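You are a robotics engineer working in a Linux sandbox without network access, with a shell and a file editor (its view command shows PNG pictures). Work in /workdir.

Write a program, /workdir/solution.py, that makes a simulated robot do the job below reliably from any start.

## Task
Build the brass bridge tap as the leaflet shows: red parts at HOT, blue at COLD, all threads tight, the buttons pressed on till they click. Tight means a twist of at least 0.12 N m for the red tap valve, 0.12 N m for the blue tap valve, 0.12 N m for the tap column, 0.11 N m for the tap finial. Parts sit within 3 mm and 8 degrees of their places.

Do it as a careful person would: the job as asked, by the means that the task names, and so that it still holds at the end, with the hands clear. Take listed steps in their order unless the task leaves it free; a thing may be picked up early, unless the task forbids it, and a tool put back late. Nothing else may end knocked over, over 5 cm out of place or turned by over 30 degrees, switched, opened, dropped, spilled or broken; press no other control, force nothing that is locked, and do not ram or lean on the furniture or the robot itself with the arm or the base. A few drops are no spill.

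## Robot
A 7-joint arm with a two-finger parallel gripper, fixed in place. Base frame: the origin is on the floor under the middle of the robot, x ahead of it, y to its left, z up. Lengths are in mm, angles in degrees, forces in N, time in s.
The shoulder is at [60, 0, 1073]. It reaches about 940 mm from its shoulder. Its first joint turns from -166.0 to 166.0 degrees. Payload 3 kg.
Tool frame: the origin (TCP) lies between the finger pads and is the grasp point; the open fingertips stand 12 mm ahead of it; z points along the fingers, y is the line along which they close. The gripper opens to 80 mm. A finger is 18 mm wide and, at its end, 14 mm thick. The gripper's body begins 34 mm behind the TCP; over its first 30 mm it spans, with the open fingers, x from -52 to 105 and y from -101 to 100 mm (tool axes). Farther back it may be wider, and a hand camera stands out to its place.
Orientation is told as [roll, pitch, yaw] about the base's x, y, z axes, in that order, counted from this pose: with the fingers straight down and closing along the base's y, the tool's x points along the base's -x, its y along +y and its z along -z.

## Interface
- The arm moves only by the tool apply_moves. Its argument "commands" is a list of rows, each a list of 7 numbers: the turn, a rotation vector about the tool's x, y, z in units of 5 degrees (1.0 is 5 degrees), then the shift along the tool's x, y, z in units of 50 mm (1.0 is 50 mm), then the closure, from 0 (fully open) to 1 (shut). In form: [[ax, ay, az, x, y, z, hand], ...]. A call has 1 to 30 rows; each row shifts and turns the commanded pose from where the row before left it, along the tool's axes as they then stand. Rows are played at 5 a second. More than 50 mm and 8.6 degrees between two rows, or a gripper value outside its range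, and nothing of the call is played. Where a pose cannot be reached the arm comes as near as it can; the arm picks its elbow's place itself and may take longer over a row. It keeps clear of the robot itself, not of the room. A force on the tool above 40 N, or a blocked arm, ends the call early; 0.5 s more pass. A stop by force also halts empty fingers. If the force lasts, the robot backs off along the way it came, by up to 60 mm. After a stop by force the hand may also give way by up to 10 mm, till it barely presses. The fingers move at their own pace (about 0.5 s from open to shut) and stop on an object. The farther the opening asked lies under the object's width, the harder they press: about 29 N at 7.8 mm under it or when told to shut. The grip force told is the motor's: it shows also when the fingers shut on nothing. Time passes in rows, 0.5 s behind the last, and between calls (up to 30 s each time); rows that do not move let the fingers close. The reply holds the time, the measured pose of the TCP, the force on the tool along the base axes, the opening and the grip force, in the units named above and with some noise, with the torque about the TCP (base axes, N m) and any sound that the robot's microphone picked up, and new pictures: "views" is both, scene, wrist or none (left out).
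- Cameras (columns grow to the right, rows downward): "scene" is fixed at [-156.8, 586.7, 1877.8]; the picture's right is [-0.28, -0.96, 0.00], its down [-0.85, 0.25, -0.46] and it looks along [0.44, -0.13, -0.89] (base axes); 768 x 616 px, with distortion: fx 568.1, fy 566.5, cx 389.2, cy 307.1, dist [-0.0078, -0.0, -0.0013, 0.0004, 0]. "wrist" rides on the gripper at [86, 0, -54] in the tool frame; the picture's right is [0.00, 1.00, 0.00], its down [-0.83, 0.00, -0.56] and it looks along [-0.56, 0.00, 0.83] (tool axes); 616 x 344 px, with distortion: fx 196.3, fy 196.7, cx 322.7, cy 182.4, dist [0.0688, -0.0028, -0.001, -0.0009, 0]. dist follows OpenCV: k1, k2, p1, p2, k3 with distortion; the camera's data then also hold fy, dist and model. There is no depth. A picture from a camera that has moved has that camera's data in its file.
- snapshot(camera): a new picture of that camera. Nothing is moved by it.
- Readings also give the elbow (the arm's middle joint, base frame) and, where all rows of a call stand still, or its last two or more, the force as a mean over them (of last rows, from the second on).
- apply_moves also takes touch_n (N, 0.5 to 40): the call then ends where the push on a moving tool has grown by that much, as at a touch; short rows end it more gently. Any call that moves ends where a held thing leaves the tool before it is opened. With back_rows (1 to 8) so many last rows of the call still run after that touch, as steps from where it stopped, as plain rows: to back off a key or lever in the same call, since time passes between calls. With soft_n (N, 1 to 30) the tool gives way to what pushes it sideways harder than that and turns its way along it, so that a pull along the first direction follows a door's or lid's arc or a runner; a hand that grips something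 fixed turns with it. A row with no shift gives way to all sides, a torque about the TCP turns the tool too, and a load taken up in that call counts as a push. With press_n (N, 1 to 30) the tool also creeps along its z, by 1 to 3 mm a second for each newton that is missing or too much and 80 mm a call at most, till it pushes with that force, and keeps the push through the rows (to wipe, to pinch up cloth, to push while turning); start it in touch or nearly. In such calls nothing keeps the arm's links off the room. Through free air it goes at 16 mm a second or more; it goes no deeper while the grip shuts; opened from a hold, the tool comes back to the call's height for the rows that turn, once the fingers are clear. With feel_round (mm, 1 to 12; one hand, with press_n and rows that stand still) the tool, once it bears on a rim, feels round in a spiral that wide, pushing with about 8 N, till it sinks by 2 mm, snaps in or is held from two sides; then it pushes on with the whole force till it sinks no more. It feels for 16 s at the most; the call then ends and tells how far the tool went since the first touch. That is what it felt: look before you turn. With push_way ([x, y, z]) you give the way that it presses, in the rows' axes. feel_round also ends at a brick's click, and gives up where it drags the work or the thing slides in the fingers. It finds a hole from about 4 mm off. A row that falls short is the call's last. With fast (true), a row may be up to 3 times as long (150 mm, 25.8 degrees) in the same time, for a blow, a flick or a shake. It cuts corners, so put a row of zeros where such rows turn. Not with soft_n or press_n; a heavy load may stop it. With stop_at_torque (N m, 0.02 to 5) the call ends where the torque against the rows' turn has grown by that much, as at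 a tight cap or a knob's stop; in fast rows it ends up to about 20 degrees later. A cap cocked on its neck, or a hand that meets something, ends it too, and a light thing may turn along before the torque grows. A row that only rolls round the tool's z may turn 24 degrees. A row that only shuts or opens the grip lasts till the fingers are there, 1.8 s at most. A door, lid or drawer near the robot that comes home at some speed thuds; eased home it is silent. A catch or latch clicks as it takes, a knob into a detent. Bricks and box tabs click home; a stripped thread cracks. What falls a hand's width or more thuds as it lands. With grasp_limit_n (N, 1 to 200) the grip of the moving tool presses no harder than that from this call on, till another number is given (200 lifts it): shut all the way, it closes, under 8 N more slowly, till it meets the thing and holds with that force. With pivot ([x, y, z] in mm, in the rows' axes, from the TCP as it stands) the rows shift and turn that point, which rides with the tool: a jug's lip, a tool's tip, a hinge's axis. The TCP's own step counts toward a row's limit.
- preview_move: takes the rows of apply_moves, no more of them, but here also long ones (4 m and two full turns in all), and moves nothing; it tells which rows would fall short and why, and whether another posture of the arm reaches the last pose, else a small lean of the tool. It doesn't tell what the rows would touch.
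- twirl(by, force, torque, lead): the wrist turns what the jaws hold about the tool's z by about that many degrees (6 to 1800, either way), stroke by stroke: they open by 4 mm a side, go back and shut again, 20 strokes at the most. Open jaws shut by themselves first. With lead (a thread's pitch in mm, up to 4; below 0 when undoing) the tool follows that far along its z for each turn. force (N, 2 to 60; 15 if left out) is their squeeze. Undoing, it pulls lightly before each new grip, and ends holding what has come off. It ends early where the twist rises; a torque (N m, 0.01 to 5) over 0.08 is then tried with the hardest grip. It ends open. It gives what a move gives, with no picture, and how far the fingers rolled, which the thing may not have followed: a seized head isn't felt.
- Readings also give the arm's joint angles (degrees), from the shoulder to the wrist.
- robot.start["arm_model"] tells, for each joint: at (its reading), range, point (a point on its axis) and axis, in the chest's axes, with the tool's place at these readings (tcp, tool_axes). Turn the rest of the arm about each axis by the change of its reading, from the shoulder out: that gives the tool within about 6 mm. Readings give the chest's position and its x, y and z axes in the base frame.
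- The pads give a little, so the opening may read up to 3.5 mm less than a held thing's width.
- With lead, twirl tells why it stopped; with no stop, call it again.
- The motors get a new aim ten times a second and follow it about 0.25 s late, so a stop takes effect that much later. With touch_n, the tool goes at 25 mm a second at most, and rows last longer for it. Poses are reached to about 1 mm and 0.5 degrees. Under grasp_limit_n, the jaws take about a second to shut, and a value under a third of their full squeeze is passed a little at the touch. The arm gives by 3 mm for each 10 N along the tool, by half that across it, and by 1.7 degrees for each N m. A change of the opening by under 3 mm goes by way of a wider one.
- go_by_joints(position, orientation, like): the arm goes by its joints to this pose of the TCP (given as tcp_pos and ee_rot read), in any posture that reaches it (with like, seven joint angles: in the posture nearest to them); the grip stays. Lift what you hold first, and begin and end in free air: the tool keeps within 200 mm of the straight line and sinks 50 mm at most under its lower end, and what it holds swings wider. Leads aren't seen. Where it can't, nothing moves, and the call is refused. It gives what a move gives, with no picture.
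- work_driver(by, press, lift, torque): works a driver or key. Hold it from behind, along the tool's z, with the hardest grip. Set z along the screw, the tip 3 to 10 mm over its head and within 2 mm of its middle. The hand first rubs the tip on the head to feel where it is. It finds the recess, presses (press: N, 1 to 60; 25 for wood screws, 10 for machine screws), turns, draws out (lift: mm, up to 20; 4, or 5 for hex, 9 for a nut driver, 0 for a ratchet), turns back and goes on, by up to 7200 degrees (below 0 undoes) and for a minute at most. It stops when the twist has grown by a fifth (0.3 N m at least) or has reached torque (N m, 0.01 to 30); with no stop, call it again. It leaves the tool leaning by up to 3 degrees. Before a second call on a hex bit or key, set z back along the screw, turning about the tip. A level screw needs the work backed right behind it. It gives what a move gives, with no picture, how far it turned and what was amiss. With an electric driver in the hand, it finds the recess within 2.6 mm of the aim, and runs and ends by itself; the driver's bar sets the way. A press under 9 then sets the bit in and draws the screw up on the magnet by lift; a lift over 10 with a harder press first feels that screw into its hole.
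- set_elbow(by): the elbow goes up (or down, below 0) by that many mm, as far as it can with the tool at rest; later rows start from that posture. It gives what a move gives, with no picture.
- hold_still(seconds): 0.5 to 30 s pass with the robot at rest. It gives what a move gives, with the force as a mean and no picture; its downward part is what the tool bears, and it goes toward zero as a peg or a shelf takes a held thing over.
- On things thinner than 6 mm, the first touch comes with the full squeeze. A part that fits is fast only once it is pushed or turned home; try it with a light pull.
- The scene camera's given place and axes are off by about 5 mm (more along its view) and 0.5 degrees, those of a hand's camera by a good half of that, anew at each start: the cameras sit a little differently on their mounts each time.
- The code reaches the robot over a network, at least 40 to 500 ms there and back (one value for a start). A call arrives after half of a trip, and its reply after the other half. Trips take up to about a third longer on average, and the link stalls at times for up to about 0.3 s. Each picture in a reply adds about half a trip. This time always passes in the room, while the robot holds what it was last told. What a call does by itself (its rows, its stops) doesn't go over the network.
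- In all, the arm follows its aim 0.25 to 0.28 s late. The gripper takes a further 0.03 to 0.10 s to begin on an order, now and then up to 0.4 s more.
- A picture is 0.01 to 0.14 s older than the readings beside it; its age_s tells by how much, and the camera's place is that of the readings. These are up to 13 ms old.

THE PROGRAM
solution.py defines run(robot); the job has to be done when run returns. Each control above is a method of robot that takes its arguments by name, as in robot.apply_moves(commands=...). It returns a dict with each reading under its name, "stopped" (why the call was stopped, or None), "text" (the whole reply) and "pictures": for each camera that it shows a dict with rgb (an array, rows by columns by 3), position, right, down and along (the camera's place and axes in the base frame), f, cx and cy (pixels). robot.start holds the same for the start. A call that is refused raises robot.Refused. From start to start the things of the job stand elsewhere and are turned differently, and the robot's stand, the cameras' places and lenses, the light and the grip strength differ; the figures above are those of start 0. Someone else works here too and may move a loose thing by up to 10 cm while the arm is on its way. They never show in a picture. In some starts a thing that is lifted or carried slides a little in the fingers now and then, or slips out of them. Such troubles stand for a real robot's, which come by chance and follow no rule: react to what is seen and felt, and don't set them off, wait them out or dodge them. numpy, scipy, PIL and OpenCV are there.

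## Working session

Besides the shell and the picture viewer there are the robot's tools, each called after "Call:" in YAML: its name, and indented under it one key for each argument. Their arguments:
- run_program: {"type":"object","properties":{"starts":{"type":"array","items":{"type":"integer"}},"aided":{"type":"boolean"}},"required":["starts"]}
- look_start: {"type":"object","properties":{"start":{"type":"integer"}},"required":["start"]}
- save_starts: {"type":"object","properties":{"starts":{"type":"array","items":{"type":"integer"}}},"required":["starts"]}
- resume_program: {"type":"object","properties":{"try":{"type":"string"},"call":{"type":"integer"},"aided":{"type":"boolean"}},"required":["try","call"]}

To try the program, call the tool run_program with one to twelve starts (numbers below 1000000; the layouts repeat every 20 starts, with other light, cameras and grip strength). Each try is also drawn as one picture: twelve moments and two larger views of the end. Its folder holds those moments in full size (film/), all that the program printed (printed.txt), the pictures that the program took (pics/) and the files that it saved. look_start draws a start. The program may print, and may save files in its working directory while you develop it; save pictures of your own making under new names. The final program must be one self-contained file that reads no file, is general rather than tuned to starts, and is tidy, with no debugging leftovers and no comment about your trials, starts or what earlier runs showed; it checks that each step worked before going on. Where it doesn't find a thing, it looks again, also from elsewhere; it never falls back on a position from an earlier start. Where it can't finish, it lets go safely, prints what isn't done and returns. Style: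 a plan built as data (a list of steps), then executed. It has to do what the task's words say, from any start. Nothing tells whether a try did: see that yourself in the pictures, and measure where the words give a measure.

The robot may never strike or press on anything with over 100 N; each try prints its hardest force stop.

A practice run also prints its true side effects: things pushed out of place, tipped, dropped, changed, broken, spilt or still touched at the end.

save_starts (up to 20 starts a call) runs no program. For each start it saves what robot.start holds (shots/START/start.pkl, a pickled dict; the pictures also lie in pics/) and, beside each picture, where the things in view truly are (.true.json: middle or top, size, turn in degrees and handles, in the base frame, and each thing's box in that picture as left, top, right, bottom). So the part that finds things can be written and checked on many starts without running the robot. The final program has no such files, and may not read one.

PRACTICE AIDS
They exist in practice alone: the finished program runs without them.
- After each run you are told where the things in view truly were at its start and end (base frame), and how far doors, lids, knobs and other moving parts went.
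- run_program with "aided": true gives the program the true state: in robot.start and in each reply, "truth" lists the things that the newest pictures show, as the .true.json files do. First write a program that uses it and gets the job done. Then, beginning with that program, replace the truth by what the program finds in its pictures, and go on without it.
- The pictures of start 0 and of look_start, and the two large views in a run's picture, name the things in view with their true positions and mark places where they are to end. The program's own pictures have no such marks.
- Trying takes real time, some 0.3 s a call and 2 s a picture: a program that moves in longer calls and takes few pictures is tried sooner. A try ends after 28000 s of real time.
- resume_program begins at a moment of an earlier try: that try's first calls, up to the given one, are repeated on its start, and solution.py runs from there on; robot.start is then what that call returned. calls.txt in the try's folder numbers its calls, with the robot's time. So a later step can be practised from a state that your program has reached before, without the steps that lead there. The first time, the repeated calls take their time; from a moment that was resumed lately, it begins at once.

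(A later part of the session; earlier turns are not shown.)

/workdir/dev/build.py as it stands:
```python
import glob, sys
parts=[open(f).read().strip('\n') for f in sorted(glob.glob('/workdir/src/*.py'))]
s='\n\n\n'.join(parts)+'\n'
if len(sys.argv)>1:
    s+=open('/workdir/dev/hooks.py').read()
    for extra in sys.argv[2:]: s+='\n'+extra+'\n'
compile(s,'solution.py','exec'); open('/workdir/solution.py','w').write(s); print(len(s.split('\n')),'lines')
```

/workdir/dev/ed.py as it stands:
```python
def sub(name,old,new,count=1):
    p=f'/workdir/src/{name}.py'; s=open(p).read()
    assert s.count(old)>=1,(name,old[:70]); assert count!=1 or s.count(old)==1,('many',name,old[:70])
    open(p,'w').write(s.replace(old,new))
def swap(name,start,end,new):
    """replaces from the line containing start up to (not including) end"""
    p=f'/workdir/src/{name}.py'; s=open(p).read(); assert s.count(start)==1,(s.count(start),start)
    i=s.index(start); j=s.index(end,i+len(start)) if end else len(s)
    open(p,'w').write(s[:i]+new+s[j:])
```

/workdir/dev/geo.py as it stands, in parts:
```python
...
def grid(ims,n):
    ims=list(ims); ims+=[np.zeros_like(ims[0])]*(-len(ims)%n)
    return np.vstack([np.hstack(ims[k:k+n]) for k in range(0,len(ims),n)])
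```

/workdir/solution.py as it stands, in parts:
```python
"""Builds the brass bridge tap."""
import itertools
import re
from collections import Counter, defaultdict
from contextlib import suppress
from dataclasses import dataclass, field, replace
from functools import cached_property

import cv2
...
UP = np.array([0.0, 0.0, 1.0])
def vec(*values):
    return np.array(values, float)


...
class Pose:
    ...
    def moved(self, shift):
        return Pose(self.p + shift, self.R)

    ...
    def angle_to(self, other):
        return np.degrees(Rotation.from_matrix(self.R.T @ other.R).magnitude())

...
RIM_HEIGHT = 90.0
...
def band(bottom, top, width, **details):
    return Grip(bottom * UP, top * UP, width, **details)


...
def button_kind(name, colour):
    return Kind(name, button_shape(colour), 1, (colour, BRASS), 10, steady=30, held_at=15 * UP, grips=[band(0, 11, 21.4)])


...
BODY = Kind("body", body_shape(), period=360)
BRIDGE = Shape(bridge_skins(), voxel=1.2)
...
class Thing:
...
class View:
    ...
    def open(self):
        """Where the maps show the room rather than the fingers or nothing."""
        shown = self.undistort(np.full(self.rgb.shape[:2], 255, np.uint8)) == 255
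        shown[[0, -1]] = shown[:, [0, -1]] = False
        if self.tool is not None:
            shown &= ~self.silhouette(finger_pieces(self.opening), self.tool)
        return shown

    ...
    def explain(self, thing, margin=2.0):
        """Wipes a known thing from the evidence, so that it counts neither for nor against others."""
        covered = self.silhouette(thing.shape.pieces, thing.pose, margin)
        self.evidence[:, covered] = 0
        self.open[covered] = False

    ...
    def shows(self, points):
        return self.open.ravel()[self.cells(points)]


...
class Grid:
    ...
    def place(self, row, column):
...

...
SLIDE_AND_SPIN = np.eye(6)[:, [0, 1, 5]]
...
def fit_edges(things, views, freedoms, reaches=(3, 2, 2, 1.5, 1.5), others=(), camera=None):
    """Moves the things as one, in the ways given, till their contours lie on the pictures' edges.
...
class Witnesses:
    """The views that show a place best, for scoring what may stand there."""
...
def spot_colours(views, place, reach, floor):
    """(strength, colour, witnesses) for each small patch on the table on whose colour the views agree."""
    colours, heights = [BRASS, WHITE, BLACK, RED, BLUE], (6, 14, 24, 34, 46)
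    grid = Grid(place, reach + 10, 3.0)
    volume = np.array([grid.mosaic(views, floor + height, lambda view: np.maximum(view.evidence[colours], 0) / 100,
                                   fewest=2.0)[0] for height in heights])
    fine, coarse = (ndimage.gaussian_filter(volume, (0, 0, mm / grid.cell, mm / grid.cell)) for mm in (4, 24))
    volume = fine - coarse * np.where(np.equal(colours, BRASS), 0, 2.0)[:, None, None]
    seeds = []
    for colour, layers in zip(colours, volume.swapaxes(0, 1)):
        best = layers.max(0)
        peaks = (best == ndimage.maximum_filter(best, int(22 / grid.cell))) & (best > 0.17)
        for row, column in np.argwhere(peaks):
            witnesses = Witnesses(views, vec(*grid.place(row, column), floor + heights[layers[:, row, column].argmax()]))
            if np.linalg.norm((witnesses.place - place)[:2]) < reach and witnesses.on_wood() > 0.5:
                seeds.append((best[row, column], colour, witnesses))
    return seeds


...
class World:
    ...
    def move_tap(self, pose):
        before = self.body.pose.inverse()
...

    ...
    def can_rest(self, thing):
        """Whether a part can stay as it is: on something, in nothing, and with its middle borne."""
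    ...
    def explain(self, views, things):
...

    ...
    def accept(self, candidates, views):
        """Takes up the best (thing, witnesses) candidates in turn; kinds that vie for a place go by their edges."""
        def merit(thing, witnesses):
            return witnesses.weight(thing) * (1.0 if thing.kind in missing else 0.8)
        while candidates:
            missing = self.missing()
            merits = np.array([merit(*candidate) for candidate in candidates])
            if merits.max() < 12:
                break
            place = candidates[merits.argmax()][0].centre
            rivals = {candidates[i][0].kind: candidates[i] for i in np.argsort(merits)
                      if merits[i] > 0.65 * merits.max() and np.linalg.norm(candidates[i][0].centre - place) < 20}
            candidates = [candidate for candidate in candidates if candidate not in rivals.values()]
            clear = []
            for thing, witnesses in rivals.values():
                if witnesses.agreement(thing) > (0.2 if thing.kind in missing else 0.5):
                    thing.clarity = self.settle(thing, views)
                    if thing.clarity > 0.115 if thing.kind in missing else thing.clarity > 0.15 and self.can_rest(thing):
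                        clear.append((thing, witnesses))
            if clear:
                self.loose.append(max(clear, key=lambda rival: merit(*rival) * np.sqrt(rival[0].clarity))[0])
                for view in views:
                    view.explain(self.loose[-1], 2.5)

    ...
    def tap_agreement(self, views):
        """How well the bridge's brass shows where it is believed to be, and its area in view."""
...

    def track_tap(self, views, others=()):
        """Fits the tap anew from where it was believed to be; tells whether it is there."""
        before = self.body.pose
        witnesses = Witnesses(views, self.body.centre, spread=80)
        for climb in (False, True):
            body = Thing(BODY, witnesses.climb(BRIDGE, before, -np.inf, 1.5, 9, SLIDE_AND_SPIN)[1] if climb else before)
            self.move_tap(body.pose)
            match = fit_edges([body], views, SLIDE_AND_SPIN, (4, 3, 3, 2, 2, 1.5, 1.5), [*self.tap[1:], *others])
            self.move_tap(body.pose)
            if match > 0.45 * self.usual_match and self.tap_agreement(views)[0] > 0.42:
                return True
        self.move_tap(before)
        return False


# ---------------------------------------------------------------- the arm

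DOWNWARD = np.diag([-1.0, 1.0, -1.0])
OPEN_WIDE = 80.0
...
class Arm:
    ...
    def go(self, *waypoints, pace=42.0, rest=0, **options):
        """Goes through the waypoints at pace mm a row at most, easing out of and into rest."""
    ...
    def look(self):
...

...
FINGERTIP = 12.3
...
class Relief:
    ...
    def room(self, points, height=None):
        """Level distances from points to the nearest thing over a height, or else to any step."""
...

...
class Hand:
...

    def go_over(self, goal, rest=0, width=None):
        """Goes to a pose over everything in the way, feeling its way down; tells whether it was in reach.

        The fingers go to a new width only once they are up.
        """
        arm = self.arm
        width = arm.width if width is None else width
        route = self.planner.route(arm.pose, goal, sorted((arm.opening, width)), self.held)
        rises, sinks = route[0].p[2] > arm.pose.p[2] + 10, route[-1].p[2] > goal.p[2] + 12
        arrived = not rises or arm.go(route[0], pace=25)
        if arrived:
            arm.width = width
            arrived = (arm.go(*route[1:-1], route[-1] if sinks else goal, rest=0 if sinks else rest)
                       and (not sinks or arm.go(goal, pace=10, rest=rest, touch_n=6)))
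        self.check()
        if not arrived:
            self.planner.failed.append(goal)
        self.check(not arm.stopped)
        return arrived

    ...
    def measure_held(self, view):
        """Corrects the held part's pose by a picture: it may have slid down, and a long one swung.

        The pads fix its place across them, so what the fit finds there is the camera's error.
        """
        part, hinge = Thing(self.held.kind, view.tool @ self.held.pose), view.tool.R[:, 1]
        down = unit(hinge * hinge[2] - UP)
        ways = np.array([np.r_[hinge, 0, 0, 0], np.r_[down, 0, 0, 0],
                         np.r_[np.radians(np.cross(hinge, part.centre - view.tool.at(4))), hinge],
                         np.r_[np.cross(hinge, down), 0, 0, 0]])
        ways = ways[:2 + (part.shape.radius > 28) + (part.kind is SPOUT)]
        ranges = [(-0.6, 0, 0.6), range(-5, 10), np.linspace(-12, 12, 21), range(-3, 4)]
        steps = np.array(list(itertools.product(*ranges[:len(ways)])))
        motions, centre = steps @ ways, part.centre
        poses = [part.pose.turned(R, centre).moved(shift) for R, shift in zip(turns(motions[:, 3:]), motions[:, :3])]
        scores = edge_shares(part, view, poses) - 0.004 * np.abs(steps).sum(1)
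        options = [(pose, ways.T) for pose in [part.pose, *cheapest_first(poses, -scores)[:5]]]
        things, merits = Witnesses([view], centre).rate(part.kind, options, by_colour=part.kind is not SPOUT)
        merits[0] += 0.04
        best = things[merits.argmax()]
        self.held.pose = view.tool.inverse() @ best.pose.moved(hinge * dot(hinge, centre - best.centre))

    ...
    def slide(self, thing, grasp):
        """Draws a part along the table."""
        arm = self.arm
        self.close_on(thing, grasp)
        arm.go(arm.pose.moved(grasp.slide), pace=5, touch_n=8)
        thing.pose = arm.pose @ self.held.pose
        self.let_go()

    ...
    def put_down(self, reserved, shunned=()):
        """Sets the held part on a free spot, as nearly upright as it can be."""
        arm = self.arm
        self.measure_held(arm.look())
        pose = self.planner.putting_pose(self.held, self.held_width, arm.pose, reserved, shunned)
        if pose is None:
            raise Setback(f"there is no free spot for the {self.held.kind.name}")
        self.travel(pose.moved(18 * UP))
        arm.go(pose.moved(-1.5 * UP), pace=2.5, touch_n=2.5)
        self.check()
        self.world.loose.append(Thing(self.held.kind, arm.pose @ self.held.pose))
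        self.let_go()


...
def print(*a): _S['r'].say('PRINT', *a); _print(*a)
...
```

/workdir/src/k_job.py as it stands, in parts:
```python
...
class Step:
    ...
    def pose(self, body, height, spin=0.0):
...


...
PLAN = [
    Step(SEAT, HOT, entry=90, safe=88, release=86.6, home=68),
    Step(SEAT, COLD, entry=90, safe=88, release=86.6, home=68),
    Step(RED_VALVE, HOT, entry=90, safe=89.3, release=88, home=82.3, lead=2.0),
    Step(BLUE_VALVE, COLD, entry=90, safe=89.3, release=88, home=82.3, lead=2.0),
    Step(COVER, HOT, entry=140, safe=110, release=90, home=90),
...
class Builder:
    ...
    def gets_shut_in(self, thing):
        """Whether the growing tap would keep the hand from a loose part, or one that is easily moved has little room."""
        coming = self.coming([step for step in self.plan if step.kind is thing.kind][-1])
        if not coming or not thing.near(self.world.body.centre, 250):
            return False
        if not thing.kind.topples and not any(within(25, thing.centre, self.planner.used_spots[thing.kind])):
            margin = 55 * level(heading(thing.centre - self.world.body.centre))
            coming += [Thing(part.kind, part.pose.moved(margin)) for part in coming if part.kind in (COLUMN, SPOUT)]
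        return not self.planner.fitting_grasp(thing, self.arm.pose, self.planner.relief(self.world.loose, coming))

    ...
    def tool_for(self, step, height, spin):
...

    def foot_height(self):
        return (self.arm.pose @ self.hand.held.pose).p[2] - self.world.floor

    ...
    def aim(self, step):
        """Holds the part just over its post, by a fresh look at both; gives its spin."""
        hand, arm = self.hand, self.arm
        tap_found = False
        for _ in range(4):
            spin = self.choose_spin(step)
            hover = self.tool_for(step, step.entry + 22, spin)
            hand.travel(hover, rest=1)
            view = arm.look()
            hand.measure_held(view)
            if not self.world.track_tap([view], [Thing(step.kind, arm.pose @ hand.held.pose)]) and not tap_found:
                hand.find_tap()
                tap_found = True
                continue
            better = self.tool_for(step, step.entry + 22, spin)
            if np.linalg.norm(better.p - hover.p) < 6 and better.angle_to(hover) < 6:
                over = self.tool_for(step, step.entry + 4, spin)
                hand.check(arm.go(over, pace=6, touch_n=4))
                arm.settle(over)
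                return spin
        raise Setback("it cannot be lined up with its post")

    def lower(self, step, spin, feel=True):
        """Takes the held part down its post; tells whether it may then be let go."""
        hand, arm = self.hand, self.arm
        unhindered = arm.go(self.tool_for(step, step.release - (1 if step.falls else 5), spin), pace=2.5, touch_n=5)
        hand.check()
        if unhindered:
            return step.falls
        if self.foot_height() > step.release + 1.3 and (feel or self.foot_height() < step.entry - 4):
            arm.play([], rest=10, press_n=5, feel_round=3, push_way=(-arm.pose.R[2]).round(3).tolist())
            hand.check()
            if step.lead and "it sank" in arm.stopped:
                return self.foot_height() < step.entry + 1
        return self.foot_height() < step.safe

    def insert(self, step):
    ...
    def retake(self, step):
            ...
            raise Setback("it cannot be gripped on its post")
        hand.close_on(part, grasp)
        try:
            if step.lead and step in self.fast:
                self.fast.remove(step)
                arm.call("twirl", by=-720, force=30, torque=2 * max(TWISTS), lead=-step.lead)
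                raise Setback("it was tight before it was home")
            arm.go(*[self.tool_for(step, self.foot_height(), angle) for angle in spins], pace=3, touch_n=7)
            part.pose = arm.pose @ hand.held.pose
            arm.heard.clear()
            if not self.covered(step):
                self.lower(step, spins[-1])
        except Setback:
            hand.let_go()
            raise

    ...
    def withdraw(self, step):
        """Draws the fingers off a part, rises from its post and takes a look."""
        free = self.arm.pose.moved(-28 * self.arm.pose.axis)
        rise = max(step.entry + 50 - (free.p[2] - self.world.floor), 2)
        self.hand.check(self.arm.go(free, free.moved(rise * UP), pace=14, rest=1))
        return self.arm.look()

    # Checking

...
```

```bash
cd /workdir && grep -n "Step(SEAT" src_020/k_job.py src_016/k_job.py | head -3; cat > tmp/e2.py <<'E'
import sys; sys.path.insert(0,'dev')
from ed import *
sub('k_job','''        unhindered = arm.go(self.tool_for(step, step.release - (1 if step.falls else 5), spin), pace=2.5, touch_n=5)
''','''        goal = self.tool_for(step, step.release - (1 if step.falls else 5), spin)
        goal.p[2] = max(goal.p[2], self.world.floor + RIM_HEIGHT + FINGERTIP + 1)
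        unhindered = arm.go(goal, pace=2.5, touch_n=5)
''')
sub('k_job','''            if not self.world.track_tap([view], [Thing(step.kind, arm.pose @ hand.held.pose)]) and not tap_found:
''','''            if not (tap_found or self.world.track_tap([view], [hand.carried()])):
''')
sub('k_job','''        return (self.arm.pose @ self.hand.held.pose).p[2] - self.world.floor''','''        return self.hand.carried().pose.p[2] - self.world.floor''')
sub('k_job','''            part.pose = arm.pose @ hand.held.pose
''','''            part.pose = hand.carried().pose
''')
sub('k_job','''"""Whether the growing tap would keep the hand from a loose part, or one that is easily moved has little room."""''','''"""Whether the growing tap would keep the hand from a loose part, or crowd one that is easily moved."""''')
sub('i_hand','''    def go_over(self''','''    def carried(self):
        """The held part, where it is in the room."""
        return Thing(self.held.kind, self.arm.pose @ self.held.pose)

    def go_over(self''')
sub('i_hand','''        return self.arm.look()

    def look_round''','''        view = self.arm.look()
        if self.held:
            view.explain(self.carried(), 4)
        return view

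    def look_round''')
sub('i_hand','''        part, hinge = Thing(self.held.kind, view.tool @ self.held.pose), view.tool.R[:, 1]''','''        part, hinge = self.carried(), view.tool.R[:, 1]''')
sub('i_hand','''        thing.pose = arm.pose @ self.held.pose
''','''        thing.pose = self.carried().pose
''')
sub('i_hand','''self.world.loose.append(Thing(self.held.kind, arm.pose @ self.held.pose))''','''self.world.loose.append(self.carried())''')
swap('f_world','    def track_tap(',None,'''    def track_tap(self, views, others=()):
        """Fits the tap anew from where it was believed to be; tells whether it is there.

        A single view is trusted only with a small correction.
        """
        before = self.body.pose
        witnesses = Witnesses(views, self.body.centre, spread=80)
        for climb in (False, True):
            body = Thing(BODY, witnesses.climb(BRIDGE, before, -np.inf, 1.5, 9, SLIDE_AND_SPIN)[1] if climb else before)
            self.move_tap(body.pose)
            match = fit_edges([body], views, SLIDE_AND_SPIN, (4, 3, 3, 2, 2, 1.5, 1.5), [*self.tap[1:], *others])
            self.move_tap(body.pose)
            trusted = len(views) > 1 or np.linalg.norm(body.pose.p - before.p) < 2 and body.pose.angle_to(before) < 1
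            if trusted and match > 0.45 * self.usual_match and self.tap_agreement(views)[0] > 0.42:
                return True
        self.move_tap(before)
        return False
''')
sub('f_world','''                    if thing.clarity > 0.115 if thing.kind in missing else thing.clarity > 0.15 and self.can_rest(thing):
''','''                    plausible = thing.kind in missing or thing.clarity > 0.15 and self.can_rest(thing)
                    if plausible and thing.clarity > 0.115:
''')
sub('c_parts','''steady=30, held_at=15 * UP, grips=[band(0, 11, 21.4)])''','''steady=30, held_at=15 * UP,
                grips=[band(0, 11, 21.4)])''')
sub('e_fit','''            witnesses = Witnesses(views, vec(*grid.place(row, column), floor + heights[layers[:, row, column].argmax()]))
''','''            height = floor + heights[layers[:, row, column].argmax()]
            witnesses = Witnesses(views, vec(*grid.place(row, column), height))
''')
sub('a_head','"""Builds the brass bridge tap."""','''"""Builds the brass bridge tap.

The hand camera maps the table by fitting the kit's shapes to its pictures. Then the steps of PLAN are
carried out in turn: fetch the part, line it up with its post, lower it, make it fast, and look whether
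it sits right. A step that goes wrong is taken up again from what a fresh look shows.

Lengths are in mm, angles in degrees.
"""''')
E
python tmp/e2.py && python dev/build.py && awk 'length>120{print FILENAME": "FNR": "length}' src/*.py; cat > tmp/unused.py <<'E'
import ast,re,builtins
s=open('solution.py').read(); t=ast.parse(s)
names=set()
for n in ast.walk(t):
    if isinstance(n,(ast.FunctionDef,ast.ClassDef)): names.add(n.name)
    if isinstance(n,ast.Attribute) and isinstance(n.ctx,ast.Store): names.add(n.attr)
    if isinstance(n,(ast.Import,ast.ImportFrom)): names|={a.asname or a.name for a in n.names}
for n in t.body:
    if isinstance(n,ast.Assign): names|={x.id for x in ast.walk(n) if isinstance(x,ast.Name) and isinstance(x.ctx,ast.Store)}
print('once:',[n for n in names if len(re.findall(r'\b'+n+r'\b',s))<2])
for f in ast.walk(t):
    if isinstance(f,ast.FunctionDef):
        st={x.id for x in ast.walk(f) if isinstance(x,ast.Name) and isinstance(x.ctx,ast.Store)}|{a.arg for a in f.args.args}
        ld={x.id for x in ast.walk(f) if isinstance(x,ast.Name) and isinstance(x.ctx,ast.Load)}
        if st-ld-{'_','self'}: print(f.name,st-ld-{'_','self'})
allst={x.id for x in ast.walk(t) if isinstance(x,ast.Name) and isinstance(x.ctx,ast.Store)}|{x.arg for x in ast.walk(t) if isinstance(x,ast.arg)}|names|{h.name for h in ast.walk(t) if isinstance(h,ast.ExceptHandler)}
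print('undefined:',{x.id for x in ast.walk(t) if isinstance(x,ast.Name)}-allst-set(dir(builtins)))
E
python tmp/unused.py; grep -n -i -E "truth|pickle|open\(|debug|trial|layout|earlier" solution.py; python -c "
import time;t=time.time();import solution;print(time.time()-t)"; rm -rf src_023; cp -r src src_023
```

```text
src_020/k_job.py:45:    Step(SEAT, HOT, entry=90, safe=88, release=86, home=68),
src_020/k_job.py:46:    Step(SEAT, COLD, entry=90, safe=88, release=86, home=68),
src_016/k_job.py:44:    Step(SEAT, HOT, entry=90, safe=88, release=86, home=68),
2582 lines
once: ['__str__', '__matmul__']
undefined: set()
605:    def open(self):
0.7694840431213379
```

Call:
run_program:
  starts: [108,109,110,111,112,113,114,115,116,117,118,119]
  aided: false

```text
start 108: the program ran to its end; ended at 1265 s after 477 calls; force stops 0; side effects: none; picture: runs/023_start108/film.png
truly, at the start (base frame, mm): bridge tap body middle [650.0, 270.0, 949.0], turned -90.0 degrees; valve seat middle [738.0, 357.0, 910.0], turned -7.0 degrees; valve cover middle [478.0, 332.0, 917.0], turned -60.0 degrees; cross handle middle [618.0, -18.0, 924.0], turned -83.0 degrees; valve seat middle [733.0, 454.0, 910.0], turned 20.0 degrees; valve cover middle [741.0, -149.0, 929.0], turned -22.0 degrees; cross handle middle [654.0, -135.0, 924.0], turned -23.0 degrees; spout seal middle [581.0, -154.0, 915.0], turned 85.0 degrees; swan spout middle [741.0, -20.0, 948.0], turned -5.0 degrees; spout seal middle [549.0, 297.0, 908.0], turned 161.0 degrees; red tap valve middle [582.0, 605.0, 933.0], turned -107.0 degrees; red tap button middle [654.0, 438.0, 930.0], turned 179.0 degrees; blue tap valve middle [529.0, 608.0, 933.0], turned 21.0 degrees; blue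 tap button middle [615.0, 504.0, 930.0], turned -9.0 degrees; tap column middle [542.0, 368.0, 968.0], turned -40.0 degrees; tap finial middle [747.0, 548.0, 921.0], turned -165.0 degrees
truly, at the end (base frame, mm): bridge tap body middle [650.0, 270.0, 949.0], turned -90.0 degrees; valve cover middle [650.0, 354.0, 1007.0], turned -41.0 degrees; cross handle middle [650.0, 355.0, 1029.0], turned -92.0 degrees; valve cover middle [648.0, 184.0, 1007.0], turned 54.0 degrees; cross handle middle [649.0, 185.0, 1029.0], turned 0.0 degrees; spout seal middle [650.0, 270.0, 1100.0], turned 157.0 degrees; swan spout middle [581.0, 271.0, 1093.0], turned -91.0 degrees; spout seal middle [650.0, 270.0, 1054.0], turned 178.0 degrees; red tap button middle [650.0, 355.0, 1045.0], turned 133.0 degrees; blue tap button middle [649.0, 185.0, 1045.0], turned 5.0 degrees; tap column middle [650.0, 270.0, 1050.0], turned -26.0 degrees; tap finial middle [649.0, 270.0, 1122.0], turned 62.0 degrees; parts block middle [583.0, 498.0, 913.0], turned -89.0 degrees; leaflet middle [903.0, 305.0, 1037.0], turned -93.0 degrees
The tap is built.

start 109: the program ran to its end; ended at 1195 s after 466 calls; force stops 0; side effects: none; picture: runs/023_start109/film.png
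truly, at the start (base frame, mm): bridge tap body middle [384.0, 531.0, 949.0], turned -42.0 degrees; valve seat middle [309.0, 740.0, 910.0], turned -85.0 degrees; valve cover middle [657.0, 312.0, 929.0], turned -49.0 degrees; cross handle middle [449.0, 319.0, 924.0], turned -41.0 degrees; valve seat middle [151.0, 607.0, 928.0], turned 45.0 degrees; valve cover middle [337.0, 347.0, 917.0], turned -131.0 degrees; cross handle middle [660.0, 165.0, 912.0], turned 40.0 degrees; spout seal middle [676.0, 435.0, 908.0], turned -123.0 degrees; swan spout middle [446.0, 622.0, 929.0], turned -130.0 degrees; spout seal middle [508.0, 370.0, 920.0], turned 1.0 degrees; red tap valve middle [267.0, 501.0, 933.0], turned -45.0 degrees; red tap button middle [113.0, 798.0, 912.0], turned -130.0 degrees; blue tap valve middle [300.0, 413.0, 933.0], turned -128.0 degrees; blue tap button middle [62.0, 680.0, 930.0], turned -108.0 degrees; tap column middle [9.0, 722.0, 968.0], turned 158.0 degrees; tap finial middle [101.0, 562.0, 921.0], turned -179.0 degrees
truly, at the end (base frame, mm): bridge tap body middle [383.0, 530.0, 949.0], turned -42.0 degrees; valve cover middle [320.0, 587.0, 1007.0], turned -73.0 degrees; cross handle middle [320.0, 587.0, 1029.0], turned -43.0 degrees; valve cover middle [447.0, 474.0, 1007.0], turned -130.0 degrees; cross handle middle [447.0, 474.0, 1029.0], turned 138.0 degrees; spout seal middle [384.0, 531.0, 1054.0], turned -167.0 degrees; swan spout middle [338.0, 479.0, 1093.0], turned -42.0 degrees; spout seal middle [384.0, 531.0, 1100.0], turned 46.0 degrees; red tap button middle [320.0, 587.0, 1045.0], turned -148.0 degrees; blue tap button middle [447.0, 474.0, 1045.0], turned -72.0 degrees; tap column middle [383.0, 530.0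, 1050.0], turned -89.0 degrees; tap finial middle [383.0, 530.0, 1122.0], turned 126.0 degrees; parts board middle [552.0, 304.0, 924.0], turned -45.0 degrees; leaflet middle [552.0, 745.0, 1037.0], turned -40.0 degrees
The tap is built.

start 110: the program ran to its end; ended at 1212 s after 583 calls; force stops 0; side effects: none; picture: runs/023_start110/film.png
truly, at the start (base frame, mm): bridge tap body middle [250.0, 585.0, 949.0], turned -53.0 degrees; valve seat middle [-45.0, 672.0, 910.0], turned 145.0 degrees; valve cover middle [163.0, 473.0, 917.0], turned -76.0 degrees; cross handle middle [378.0, 403.0, 924.0], turned 120.0 degrees; valve seat middle [128.0, 869.0, 910.0], turned 178.0 degrees; valve cover middle [417.0, 336.0, 929.0], turned -170.0 degrees; cross handle middle [535.0, 338.0, 924.0], turned 125.0 degrees; spout seal middle [390.0, 631.0, 908.0], turned 150.0 degrees; swan spout middle [537.0, 446.0, 948.0], turned 44.0 degrees; spout seal middle [347.0, 279.0, 908.0], turned 163.0 degrees; red tap valve middle [19.0, 600.0, 933.0], turned 98.0 degrees; red tap button middle [164.0, 846.0, 912.0], turned -138.0 degrees; blue tap valve middle [270.0, 748.0, 933.0], turned 50.0 degrees; blue tap button middle [75.0, 737.0, 930.0], turned -44.0 degrees; tap column middle [-49.0, 792.0, 968.0], turned 59.0 degrees; tap finial middle [97.0, 598.0, 914.0], turned 45.0 degrees
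truly, at the end (base frame, mm): bridge tap body middle [250.0, 584.0, 949.0], turned -53.0 degrees; valve cover middle [300.0, 517.0, 1007.0], turned -104.0 degrees; cross handle middle [198.0, 652.0, 1029.0], turned 127.0 degrees; valve cover middle [198.0, 653.0, 1007.0], turned -143.0 degrees; cross handle middle [301.0, 516.0, 1029.0], turned 127.0 degrees; spout seal middle [250.0, 585.0, 1101.0], turned 167.0 degrees; swan spout middle [218.0, 522.0, 1091.0], turned -27.0 degrees; spout seal middle [250.0, 585.0, 1054.0], turned 121.0 degrees; red tap button middle [198.0, 652.0, 1045.0], turned 169.0 degrees; blue tap button middle [301.0, 517.0, 1045.0], turned -24.0 degrees; tap column middle [250.0, 584.0, 1050.0], turned 131.0 degrees; tap finial middle [391.0, 486.0, 914.0], turned -16.0 degrees; leaflet middle [549.0, 675.0, 1037.0], turned -49.0 degrees; parts board middle [498.0, 386.0, 924.0], turned -45.0 degrees
finial at the middle post: the finial slipped out of the fingers
finial at the middle post: there is no way to grasp the finial
finial at the middle post: there is no way to grasp the finial
finial at the middle post: there is no way to grasp the finial
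finial at the middle post: there is no way to grasp the finial
finial at the middle post: there is no way to grasp the finial
finial at the middle post: there is no way to grasp the finial
finial at the middle post: there is no way to grasp the finial
finial at the middle post: there is no way to grasp the finial
finial at the middle post: there is no way to grasp the finial
finial at the middle post: there is no way to grasp the finial
finial at the middle post: there is no way to grasp the finial
finial at the middle post: there is no way to grasp the finial
finial at the middle post: there is no way to grasp the finial
finial at the middle post: there is no way to grasp the finial
finial at the middle post: there is no way to grasp the finial
Giving up: the finial at the middle post does not come right
Not done: spout at the middle post, finial at the middle post

start 111: the program ran to its end; ended at 1241 s after 526 calls; force stops 0; side effects: none; picture: runs/023_start111/film.png
truly, at the start (base frame, mm): bridge tap body middle [647.0, -358.0, 949.0], turned -131.0 degrees; valve seat middle [842.0, -183.0, 928.0], turned 167.0 degrees; valve cover middle [377.0, -357.0, 917.0], turned 79.0 degrees; cross handle middle [280.0, -509.0, 919.0], turned 3.0 degrees; valve seat middle [762.0, -370.0, 910.0], turned -139.0 degrees; valve cover middle [512.0, -322.0, 917.0], turned -24.0 degrees; cross handle middle [300.0, -627.0, 912.0], turned -28.0 degrees; spout seal middle [603.0, -562.0, 908.0], turned -141.0 degrees; swan spout middle [514.0, -572.0, 935.0], turned -141.0 degrees; spout seal middle [448.0, -463.0, 920.0], turned 105.0 degrees; red tap valve middle [648.0, -194.0, 933.0], turned 125.0 degrees; red tap button middle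 [714.0, -130.0, 930.0], turned 49.0 degrees; blue tap valve middle [942.0, -10.0, 933.0], turned -150.0 degrees; blue tap button middle [735.0, -22.0, 912.0], turned 74.0 degrees; tap column middle [550.0, -268.0, 968.0], turned 43.0 degrees; tap finial middle [896.0, -192.0, 921.0], turned -105.0 degrees
truly, at the end (base frame, mm): bridge tap body middle [646.0, -357.0, 949.0], turned -131.0 degrees; valve cover middle [702.0, -294.0, 1007.0], turned 152.0 degrees; cross handle middle [702.0, -293.0, 1029.0], turned 49.0 degrees; valve cover middle [591.0, -420.0, 1007.0], turned -68.0 degrees; cross handle middle [591.0, -421.0, 1029.0], turned 49.0 degrees; spout seal middle [647.0, -357.0, 1100.0], turned 117.0 degrees; swan spout middle [595.0, -312.0, 1093.0], turned -131.0 degrees; spout seal middle [647.0, -357.0, 1054.0], turned 68.0 degrees; red tap button middle [702.0, -293.0, 1045.0], turned 63.0 degrees; blue tap button middle [590.0, -421.0, 1045.0], turned 106.0 degrees; tap column middle [646.0, -357.0, 1050.0], turned 16.0 degrees; tap finial middle [646.0, -357.0, 1122.0], turned 169.0 degrees; leaflet middle [842.0, -520.0, 1037.0], turned -137.0 degrees; parts board middle [419.0, -528.0, 924.0], turned -137.0 degrees; parts block middle [792.0, -127.0, 913.0], turned -135.0 degrees
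The tap is built.

start 112: the program ran to its end; ended at 1209 s after 456 calls; force stops 0; side effects: none; picture: runs/023_start112/film.png
truly, at the start (base frame, mm): bridge tap body middle [299.0, 537.0, 949.0], turned -42.0 degrees; valve seat middle [83.0, 509.0, 910.0], turned -159.0 degrees; valve cover middle [374.0, 272.0, 929.0], turned -166.0 degrees; cross handle middle [469.0, 221.0, 924.0], turned -48.0 degrees; valve seat middle [11.0, 614.0, 910.0], turned 37.0 degrees; valve cover middle [228.0, 424.0, 917.0], turned 59.0 degrees; cross handle middle [587.0, 204.0, 912.0], turned 22.0 degrees; spout seal middle [284.0, 381.0, 908.0], turned 100.0 degrees; swan spout middle [495.0, 359.0, 948.0], turned 47.0 degrees; spout seal middle [470.0, 538.0, 908.0], turned -25.0 degrees; red tap valve middle [143.0, 549.0, 933.0], turned 16.0 degrees; red tap button middle [66.0, 796.0, 912.0], turned -39.0 degrees; blue tap valve middle [395.0, 620.0, 933.0], turned 163.0 degrees; blue tap button middle [39.0, 762.0, 912.0], turned 104.0 degrees; tap column middle [-56.0, 800.0, 968.0], turned -47.0 degrees; tap finial middle [235.0, 729.0, 914.0], turned 94.0 degrees
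truly, at the end (base frame, mm): bridge tap body middle [299.0, 537.0, 949.0], turned -42.0 degrees; valve cover middle [361.0, 480.0, 1007.0], turned -177.0 degrees; cross handle middle [235.0, 593.0, 1029.0], turned 49.0 degrees; valve cover middle [236.0, 594.0, 1007.0], turned 90.0 degrees; cross handle middle [362.0, 480.0, 1029.0], turned 50.0 degrees; spout seal middle [299.0, 537.0, 1054.0], turned 48.0 degrees; swan spout middle [253.0, 485.0, 1093.0], turned -42.0 degrees; spout seal middle [299.0, 537.0, 1100.0], turned -8.0 degrees; red tap button middle [235.0, 593.0, 1045.0], turned -104.0 degrees; blue tap button middle [362.0, 480.0, 1045.0], turned 8.0 degrees; tap column middle [299.0, 537.0, 1050.0], turned 82.0 degrees; tap finial middle [299.0, 537.0, 1122.0], turned 105.0 degrees; parts board middle [458.0, 297.0, 924.0], turned -43.0 degrees; leaflet middle [469.0, 751.0, 1037.0], turned -43.0 degrees
The tap is built.

start 113: the program ran to its end; ended at 1222 s after 499 calls; force stops 0; side effects: none; picture: runs/023_start113/film.png
truly, at the start (base frame, mm): bridge tap body middle [650.0, 120.0, 949.0], turned -90.0 degrees; valve seat middle [561.0, 223.0, 910.0], turned 98.0 degrees; valve cover middle [510.0, 104.0, 917.0], turned -111.0 degrees; cross handle middle [523.0, -347.0, 912.0], turned 169.0 degrees; valve seat middle [725.0, 316.0, 910.0], turned -107.0 degrees; valve cover middle [763.0, -164.0, 917.0], turned 99.0 degrees; cross handle middle [673.0, -326.0, 912.0], turned 139.0 degrees; spout seal middle [486.0, -218.0, 908.0], turned 114.0 degrees; swan spout middle [752.0, 139.0, 929.0], turned -173.0 degrees; spout seal middle [739.0, -71.0, 908.0], turned -130.0 degrees; red tap valve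 middle [523.0, 47.0, 933.0], turned 133.0 degrees; red tap button middle [695.0, 421.0, 930.0], turned -52.0 degrees; blue tap valve middle [616.0, 512.0, 933.0], turned 64.0 degrees; blue tap button middle [611.0, 456.0, 912.0], turned -74.0 degrees; tap column middle [509.0, 187.0, 968.0], turned -104.0 degrees; tap finial middle [749.0, 397.0, 921.0], turned 83.0 degrees
truly, at the end (base frame, mm): bridge tap body middle [650.0, 120.0, 949.0], turned -90.0 degrees; valve cover middle [650.0, 205.0, 1007.0], turned -133.0 degrees; cross handle middle [650.0, 35.0, 1029.0], turned -90.0 degrees; valve cover middle [650.0, 35.0, 1007.0], turned 39.0 degrees; cross handle middle [650.0, 205.0, 1029.0], turned 180.0 degrees; spout seal middle [650.0, 120.0, 1054.0], turned 77.0 degrees; swan spout middle [581.0, 120.0, 1093.0], turned -90.0 degrees; spout seal middle [650.0, 120.0, 1100.0], turned -176.0 degrees; red tap button middle [650.0, 205.0, 1045.0], turned -67.0 degrees; blue tap button middle [650.0, 35.0, 1045.0], turned -168.0 degrees; tap column middle [650.0, 120.0, 1050.0], turned -11.0 degrees; tap finial middle [650.0, 120.0, 1122.0], turned 59.0 degrees; parts block middle [607.0, 368.0, 913.0], turned -90.0 degrees; leaflet middle [913.0, 128.0, 1037.0], turned -89.0 degrees
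handle at HOT: the handle slipped out of the fingers
The tap is built.

start 114: the program ran to its end; ended at 1418 s after 616 calls; force stops 0; side effects: none; picture: runs/023_start114/film.png
truly, at the start (base frame, mm): bridge tap body middle [446.0, 517.0, 949.0], turned -44.0 degrees; valve seat middle [443.0, 665.0, 910.0], turned 124.0 degrees; valve cover middle [443.0, 374.0, 917.0], turned -121.0 degrees; cross handle middle [607.0, 312.0, 924.0], turned 69.0 degrees; valve seat middle [347.0, 763.0, 910.0], turned 60.0 degrees; valve cover middle [617.0, 122.0, 917.0], turned -138.0 degrees; cross handle middle [684.0, 226.0, 924.0], turned -53.0 degrees; spout seal middle [631.0, 187.0, 920.0], turned 104.0 degrees; swan spout middle [783.0, 429.0, 929.0], turned 18.0 degrees; spout seal middle [540.0, 361.0, 920.0], turned -107.0 degrees; red tap valve middle [393.0, 402.0, 933.0], turned 63.0 degrees; red tap button middle [420.0, 713.0, 912.0], turned 35.0 degrees; blue tap valve middle [343.0, 442.0, 933.0], turned 42.0 degrees; blue tap button middle [293.0, 629.0, 912.0], turned 30.0 degrees; tap column middle [284.0, 519.0, 968.0], turned -16.0 degrees; tap finial middle [251.0, 569.0, 921.0], turned 148.0 degrees
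truly, at the end (base frame, mm): bridge tap body middle [445.0, 517.0, 949.0], turned -44.0 degrees; valve cover middle [383.0, 577.0, 1007.0], turned -139.0 degrees; cross handle middle [384.0, 577.0, 1029.0], turned 137.0 degrees; valve cover middle [505.0, 458.0, 1007.0], turned -48.0 degrees; cross handle middle [506.0, 458.0, 1029.0], turned -44.0 degrees; spout seal middle [445.0, 518.0, 1100.0], turned 165.0 degrees; swan spout middle [396.0, 468.0, 1093.0], turned -45.0 degrees; spout seal middle [445.0, 517.0, 1054.0], turned -46.0 degrees; red tap button middle [384.0, 577.0, 1045.0], turned 148.0 degrees; blue tap button middle [505.0, 458.0, 1045.0], turned 99.0 degrees; tap column middle [445.0, 517.0, 1050.0], turned 126.0 degrees; tap finial middle [445.0, 517.0, 1122.0], turned 72.0 degrees; parts board middle [622.0, 304.0, 924.0], turned -45.0 degrees; leaflet middle [602.0, 744.0, 1037.0], turned -41.0 degrees
seat at COLD: the fingers closed to 0 mm on the seat
handle at HOT: the handle slipped out of the fingers
spout at the middle post: the spout slipped out of the fingers
spout at the middle post: it does not go onto its post
spout at the middle post: the spout slipped out of the fingers
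The tap is built.

start 115: the program ran to its end; ended at 1445 s after 572 calls; force stops 0; side effects: none; picture: runs/023_start115/film.png
truly, at the start (base frame, mm): bridge tap body middle [375.0, 474.0, 949.0], turned -45.0 degrees; valve seat middle [163.0, 559.0, 928.0], turned -42.0 degrees; valve cover middle [542.0, 401.0, 923.0], turned -62.0 degrees; cross handle middle [523.0, 493.0, 912.0], turned -106.0 degrees; valve seat middle [76.0, 700.0, 910.0], turned -136.0 degrees; valve cover middle [350.0, 364.0, 917.0], turned 88.0 degrees; cross handle middle [480.0, 200.0, 924.0], turned -69.0 degrees; spout seal middle [533.0, 120.0, 920.0], turned -2.0 degrees; swan spout middle [695.0, 319.0, 929.0], turned 56.0 degrees; spout seal middle [714.0, 123.0, 908.0], turned 40.0 degrees; red tap valve middle [297.0, 653.0, 933.0], turned 122.0 degrees; red tap button middle [109.0, 708.0, 912.0], turned -35.0 degrees; blue tap valve middle [389.0, 623.0, 933.0], turned 102.0 degrees; blue tap button middle [140.0, 608.0, 930.0], turned 70.0 degrees; tap column middle [230.0, 826.0, 968.0], turned 48.0 degrees; tap finial middle [261.0, 438.0, 921.0], turned 30.0 degrees
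truly, at the end (base frame, mm): bridge tap body middle [375.0, 474.0, 949.0], turned -45.0 degrees; valve cover middle [434.0, 414.0, 1007.0], turned -108.0 degrees; cross handle middle [434.0, 414.0, 1029.0], turned -45.0 degrees; valve cover middle [315.0, 534.0, 1007.0], turned 73.0 degrees; cross handle middle [314.0, 534.0, 1029.0], turned -45.0 degrees; spout seal middle [375.0, 474.0, 1100.0], turned -39.0 degrees; swan spout middle [326.0, 425.0, 1093.0], turned -45.0 degrees; spout seal middle [375.0, 474.0, 1054.0], turned 163.0 degrees; red tap button middle [315.0, 534.0, 1045.0], turned 171.0 degrees; blue tap button middle [435.0, 414.0, 1045.0], turned -25.0 degrees; tap column middle [375.0, 474.0, 1050.0], turned 42.0 degrees; tap finial middle [375.0, 474.0, 1122.0], turned -3.0 degrees; parts board middle [552.0, 233.0, 924.0], turned -45.0 degrees; leaflet middle [578.0, 662.0, 1037.0], turned -45.0 degrees
The tap is built.

start 116: the program ran to its end; ended at 1377 s after 494 calls; force stops 0; side effects: none; picture: runs/023_start116/film.png
truly, at the start (base frame, mm): bridge tap body middle [297.0, 486.0, 949.0], turned -45.0 degrees; valve seat middle [-69.0, 629.0, 910.0], turned -177.0 degrees; valve cover middle [545.0, 353.0, 917.0], turned -73.0 degrees; cross handle middle [456.0, 492.0, 912.0], turned -118.0 degrees; valve seat middle [-11.0, 548.0, 910.0], turned -29.0 degrees; valve cover middle [559.0, 82.0, 917.0], turned -54.0 degrees; cross handle middle [346.0, 187.0, 912.0], turned 20.0 degrees; spout seal middle [229.0, 352.0, 908.0], turned 172.0 degrees; swan spout middle [436.0, 381.0, 929.0], turned -52.0 degrees; spout seal middle [259.0, 283.0, 908.0], turned 32.0 degrees; red tap valve middle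 [373.0, 554.0, 933.0], turned -99.0 degrees; red tap button middle [90.0, 781.0, 912.0], turned 70.0 degrees; blue tap valve middle [239.0, 722.0, 933.0], turned -135.0 degrees; blue tap button middle [38.0, 714.0, 912.0], turned 14.0 degrees; tap column middle [120.0, 466.0, 968.0], turned -104.0 degrees; tap finial middle [127.0, 768.0, 915.0], turned 107.0 degrees
truly, at the end (base frame, mm): bridge tap body middle [297.0, 485.0, 949.0], turned -45.0 degrees; valve cover middle [238.0, 546.0, 1007.0], turned -91.0 degrees; cross handle middle [237.0, 546.0, 1029.0], turned -139.0 degrees; valve cover middle [357.0, 425.0, 1007.0], turned -17.0 degrees; cross handle middle [356.0, 425.0, 1029.0], turned 44.0 degrees; spout seal middle [297.0, 485.0, 1054.0], turned -110.0 degrees; swan spout middle [248.0, 437.0, 1093.0], turned -46.0 degrees; spout seal middle [297.0, 486.0, 1100.0], turned 113.0 degrees; red tap button middle [237.0, 546.0, 1045.0], turned 58.0 degrees; blue tap button middle [357.0, 425.0, 1045.0], turned -98.0 degrees; tap column middle [297.0, 485.0, 1050.0], turned 23.0 degrees; tap finial middle [297.0, 485.0, 1122.0], turned -155.0 degrees; parts board middle [481.0, 234.0, 924.0], turned -45.0 degrees; leaflet middle [473.0, 697.0, 1037.0], turned -45.0 degrees
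The tap is built.

start 117: the program ran to its end; ended at 1293 s after 506 calls; force stops 0; side effects: none; picture: runs/023_start117/film.png
truly, at the start (base frame, mm): bridge tap body middle [326.0, 572.0, 949.0], turned -45.0 degrees; valve seat middle [128.0, 595.0, 910.0], turned -88.0 degrees; valve cover middle [412.0, 366.0, 929.0], turned -22.0 degrees; cross handle middle [619.0, 186.0, 912.0], turned 156.0 degrees; valve seat middle [89.0, 703.0, 928.0], turned -109.0 degrees; valve cover middle [274.0, 473.0, 917.0], turned -109.0 degrees; cross handle middle [480.0, 304.0, 924.0], turned -10.0 degrees; spout seal middle [498.0, 387.0, 920.0], turned 60.0 degrees; swan spout middle [661.0, 372.0, 943.0], turned -4.0 degrees; spout seal middle [471.0, 579.0, 908.0], turned 77.0 degrees; red tap valve middle [150.0, 535.0, 933.0], turned 149.0 degrees; red tap button middle [94.0, 828.0, 912.0], turned -100.0 degrees; blue tap valve middle [432.0, 617.0, 933.0], turned 173.0 degrees; blue tap button middle [-16.0, 699.0, 912.0], turned -28.0 degrees; tap column middle [326.0, 716.0, 968.0], turned 123.0 degrees; tap finial middle [279.0, 758.0, 915.0], turned 13.0 degrees
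truly, at the end (base frame, mm): bridge tap body middle [326.0, 571.0, 949.0], turned -45.0 degrees; valve cover middle [385.0, 511.0, 1007.0], turned -29.0 degrees; cross handle middle [386.0, 511.0, 1029.0], turned 135.0 degrees; valve cover middle [266.0, 631.0, 1007.0], turned -134.0 degrees; cross handle middle [266.0, 631.0, 1029.0], turned 45.0 degrees; spout seal middle [326.0, 571.0, 1054.0], turned 118.0 degrees; swan spout middle [278.0, 522.0, 1093.0], turned -44.0 degrees; spout seal middle [326.0, 571.0, 1100.0], turned 111.0 degrees; red tap button middle [265.0, 631.0, 1045.0], turned -77.0 degrees; blue tap button middle [386.0, 511.0, 1045.0], turned 4.0 degrees; tap column middle [326.0, 571.0, 1050.0], turned -161.0 degrees; tap finial middle [326.0, 571.0, 1122.0], turned -166.0 degrees; parts board middle [530.0, 378.0, 924.0], turned -47.0 degrees; leaflet middle [537.0, 759.0, 1037.0], turned -42.0 degrees
The tap is built.

start 118: the program ran to its end; ended at 1026 s after 394 calls; force stops 0; side effects: none; picture: runs/023_start118/film.png
truly, at the start (base frame, mm): bridge tap body middle [678.0, 108.0, 949.0], turned 94.0 degrees; valve seat middle [533.0, 160.0, 910.0], turned 84.0 degrees; valve cover middle [521.0, -344.0, 917.0], turned -2.0 degrees; cross handle middle [478.0, 65.0, 912.0], turned -123.0 degrees; valve seat middle [685.0, 415.0, 910.0], turned -177.0 degrees; valve cover middle [694.0, -121.0, 917.0], turned -150.0 degrees; cross handle middle [461.0, -233.0, 924.0], turned -18.0 degrees; spout seal middle [454.0, -97.0, 920.0], turned -148.0 degrees; swan spout middle [606.0, -162.0, 948.0], turned 1.0 degrees; spout seal middle [442.0, -166.0, 920.0], turned 112.0 degrees; red tap valve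 middle [709.0, 335.0, 933.0], turned -18.0 degrees; red tap button middle [665.0, 342.0, 912.0], turned -12.0 degrees; blue tap valve middle [449.0, 506.0, 933.0], turned -90.0 degrees; blue tap button middle [587.0, 363.0, 930.0], turned 87.0 degrees; tap column middle [522.0, 502.0, 968.0], turned 125.0 degrees; tap finial middle [514.0, 232.0, 921.0], turned -78.0 degrees
truly, at the end (base frame, mm): bridge tap body middle [677.0, 108.0, 949.0], turned 94.0 degrees; valve cover middle [671.0, 193.0, 1007.0], turned 139.0 degrees; cross handle middle [683.0, 23.0, 1029.0], turned -86.0 degrees; valve cover middle [683.0, 24.0, 1007.0], turned -162.0 degrees; cross handle middle [670.0, 193.0, 1029.0], turned 95.0 degrees; spout seal middle [676.0, 108.0, 1100.0], turned -87.0 degrees; swan spout middle [745.0, 113.0, 1093.0], turned 94.0 degrees; spout seal middle [676.0, 108.0, 1054.0], turned 69.0 degrees; red tap button middle [683.0, 23.0, 1045.0], turned 7.0 degrees; blue tap button middle [670.0, 193.0, 1045.0], turned 102.0 degrees; tap column middle [677.0, 108.0, 1050.0], turned 162.0 degrees; tap finial middle [677.0, 108.0, 1122.0], turned -31.0 degrees; leaflet middle [872.0, 105.0, 1037.0], turned -90.0 degrees; parts block middle [550.0, 370.0, 913.0], turned -90.0 degrees
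The tap is built.

start 119: the program ran to its end; ended at 1140 s after 457 calls; force stops 0; side effects: none; picture: runs/023_start119/film.png
truly, at the start (base frame, mm): bridge tap body middle [576.0, 215.0, 949.0], turned 4.0 degrees; valve seat middle [466.0, 378.0, 910.0], turned 31.0 degrees; valve cover middle [539.0, 353.0, 917.0], turned 49.0 degrees; cross handle middle [706.0, 37.0, 912.0], turned -169.0 degrees; valve seat middle [683.0, 583.0, 910.0], turned 16.0 degrees; valve cover middle [467.0, -32.0, 929.0], turned 167.0 degrees; cross handle middle [509.0, 106.0, 922.0], turned -94.0 degrees; spout seal middle [647.0, -155.0, 917.0], turned 33.0 degrees; swan spout middle [625.0, -10.0, 948.0], turned 0.0 degrees; spout seal middle [427.0, 71.0, 908.0], turned 24.0 degrees; red tap valve middle [691.0, 632.0, 933.0], turned 152.0 degrees; red tap button middle [634.0, 389.0, 912.0], turned 173.0 degrees; blue tap valve middle [556.0, 675.0, 933.0], turned 45.0 degrees; blue tap button middle [518.0, 424.0, 912.0], turned 132.0 degrees; tap column middle [704.0, 342.0, 968.0], turned 92.0 degrees; tap finial middle [444.0, 598.0, 921.0], turned 8.0 degrees
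truly, at the end (base frame, mm): bridge tap body middle [576.0, 215.0, 949.0], turned 4.0 degrees; valve cover middle [491.0, 209.0, 1007.0], turned 69.0 degrees; cross handle middle [661.0, 220.0, 1029.0], turned -177.0 degrees; valve cover middle [661.0, 219.0, 1007.0], turned 141.0 degrees; cross handle middle [491.0, 209.0, 1029.0], turned -87.0 degrees; spout seal middle [576.0, 215.0, 1100.0], turned 112.0 degrees; swan spout middle [581.0, 146.0, 1093.0], turned 4.0 degrees; spout seal middle [576.0, 215.0, 1054.0], turned 62.0 degrees; red tap button middle [491.0, 209.0, 1045.0], turned -154.0 degrees; blue tap button middle [661.0, 220.0, 1045.0], turned 148.0 degrees; tap column middle [576.0, 215.0, 1050.0], turned 66.0 degrees; tap finial middle [576.0, 215.0, 1122.0], turned 74.0 degrees; parts block middle [550.0, 520.0, 913.0], turned -90.0 degrees
The tap is built.
```

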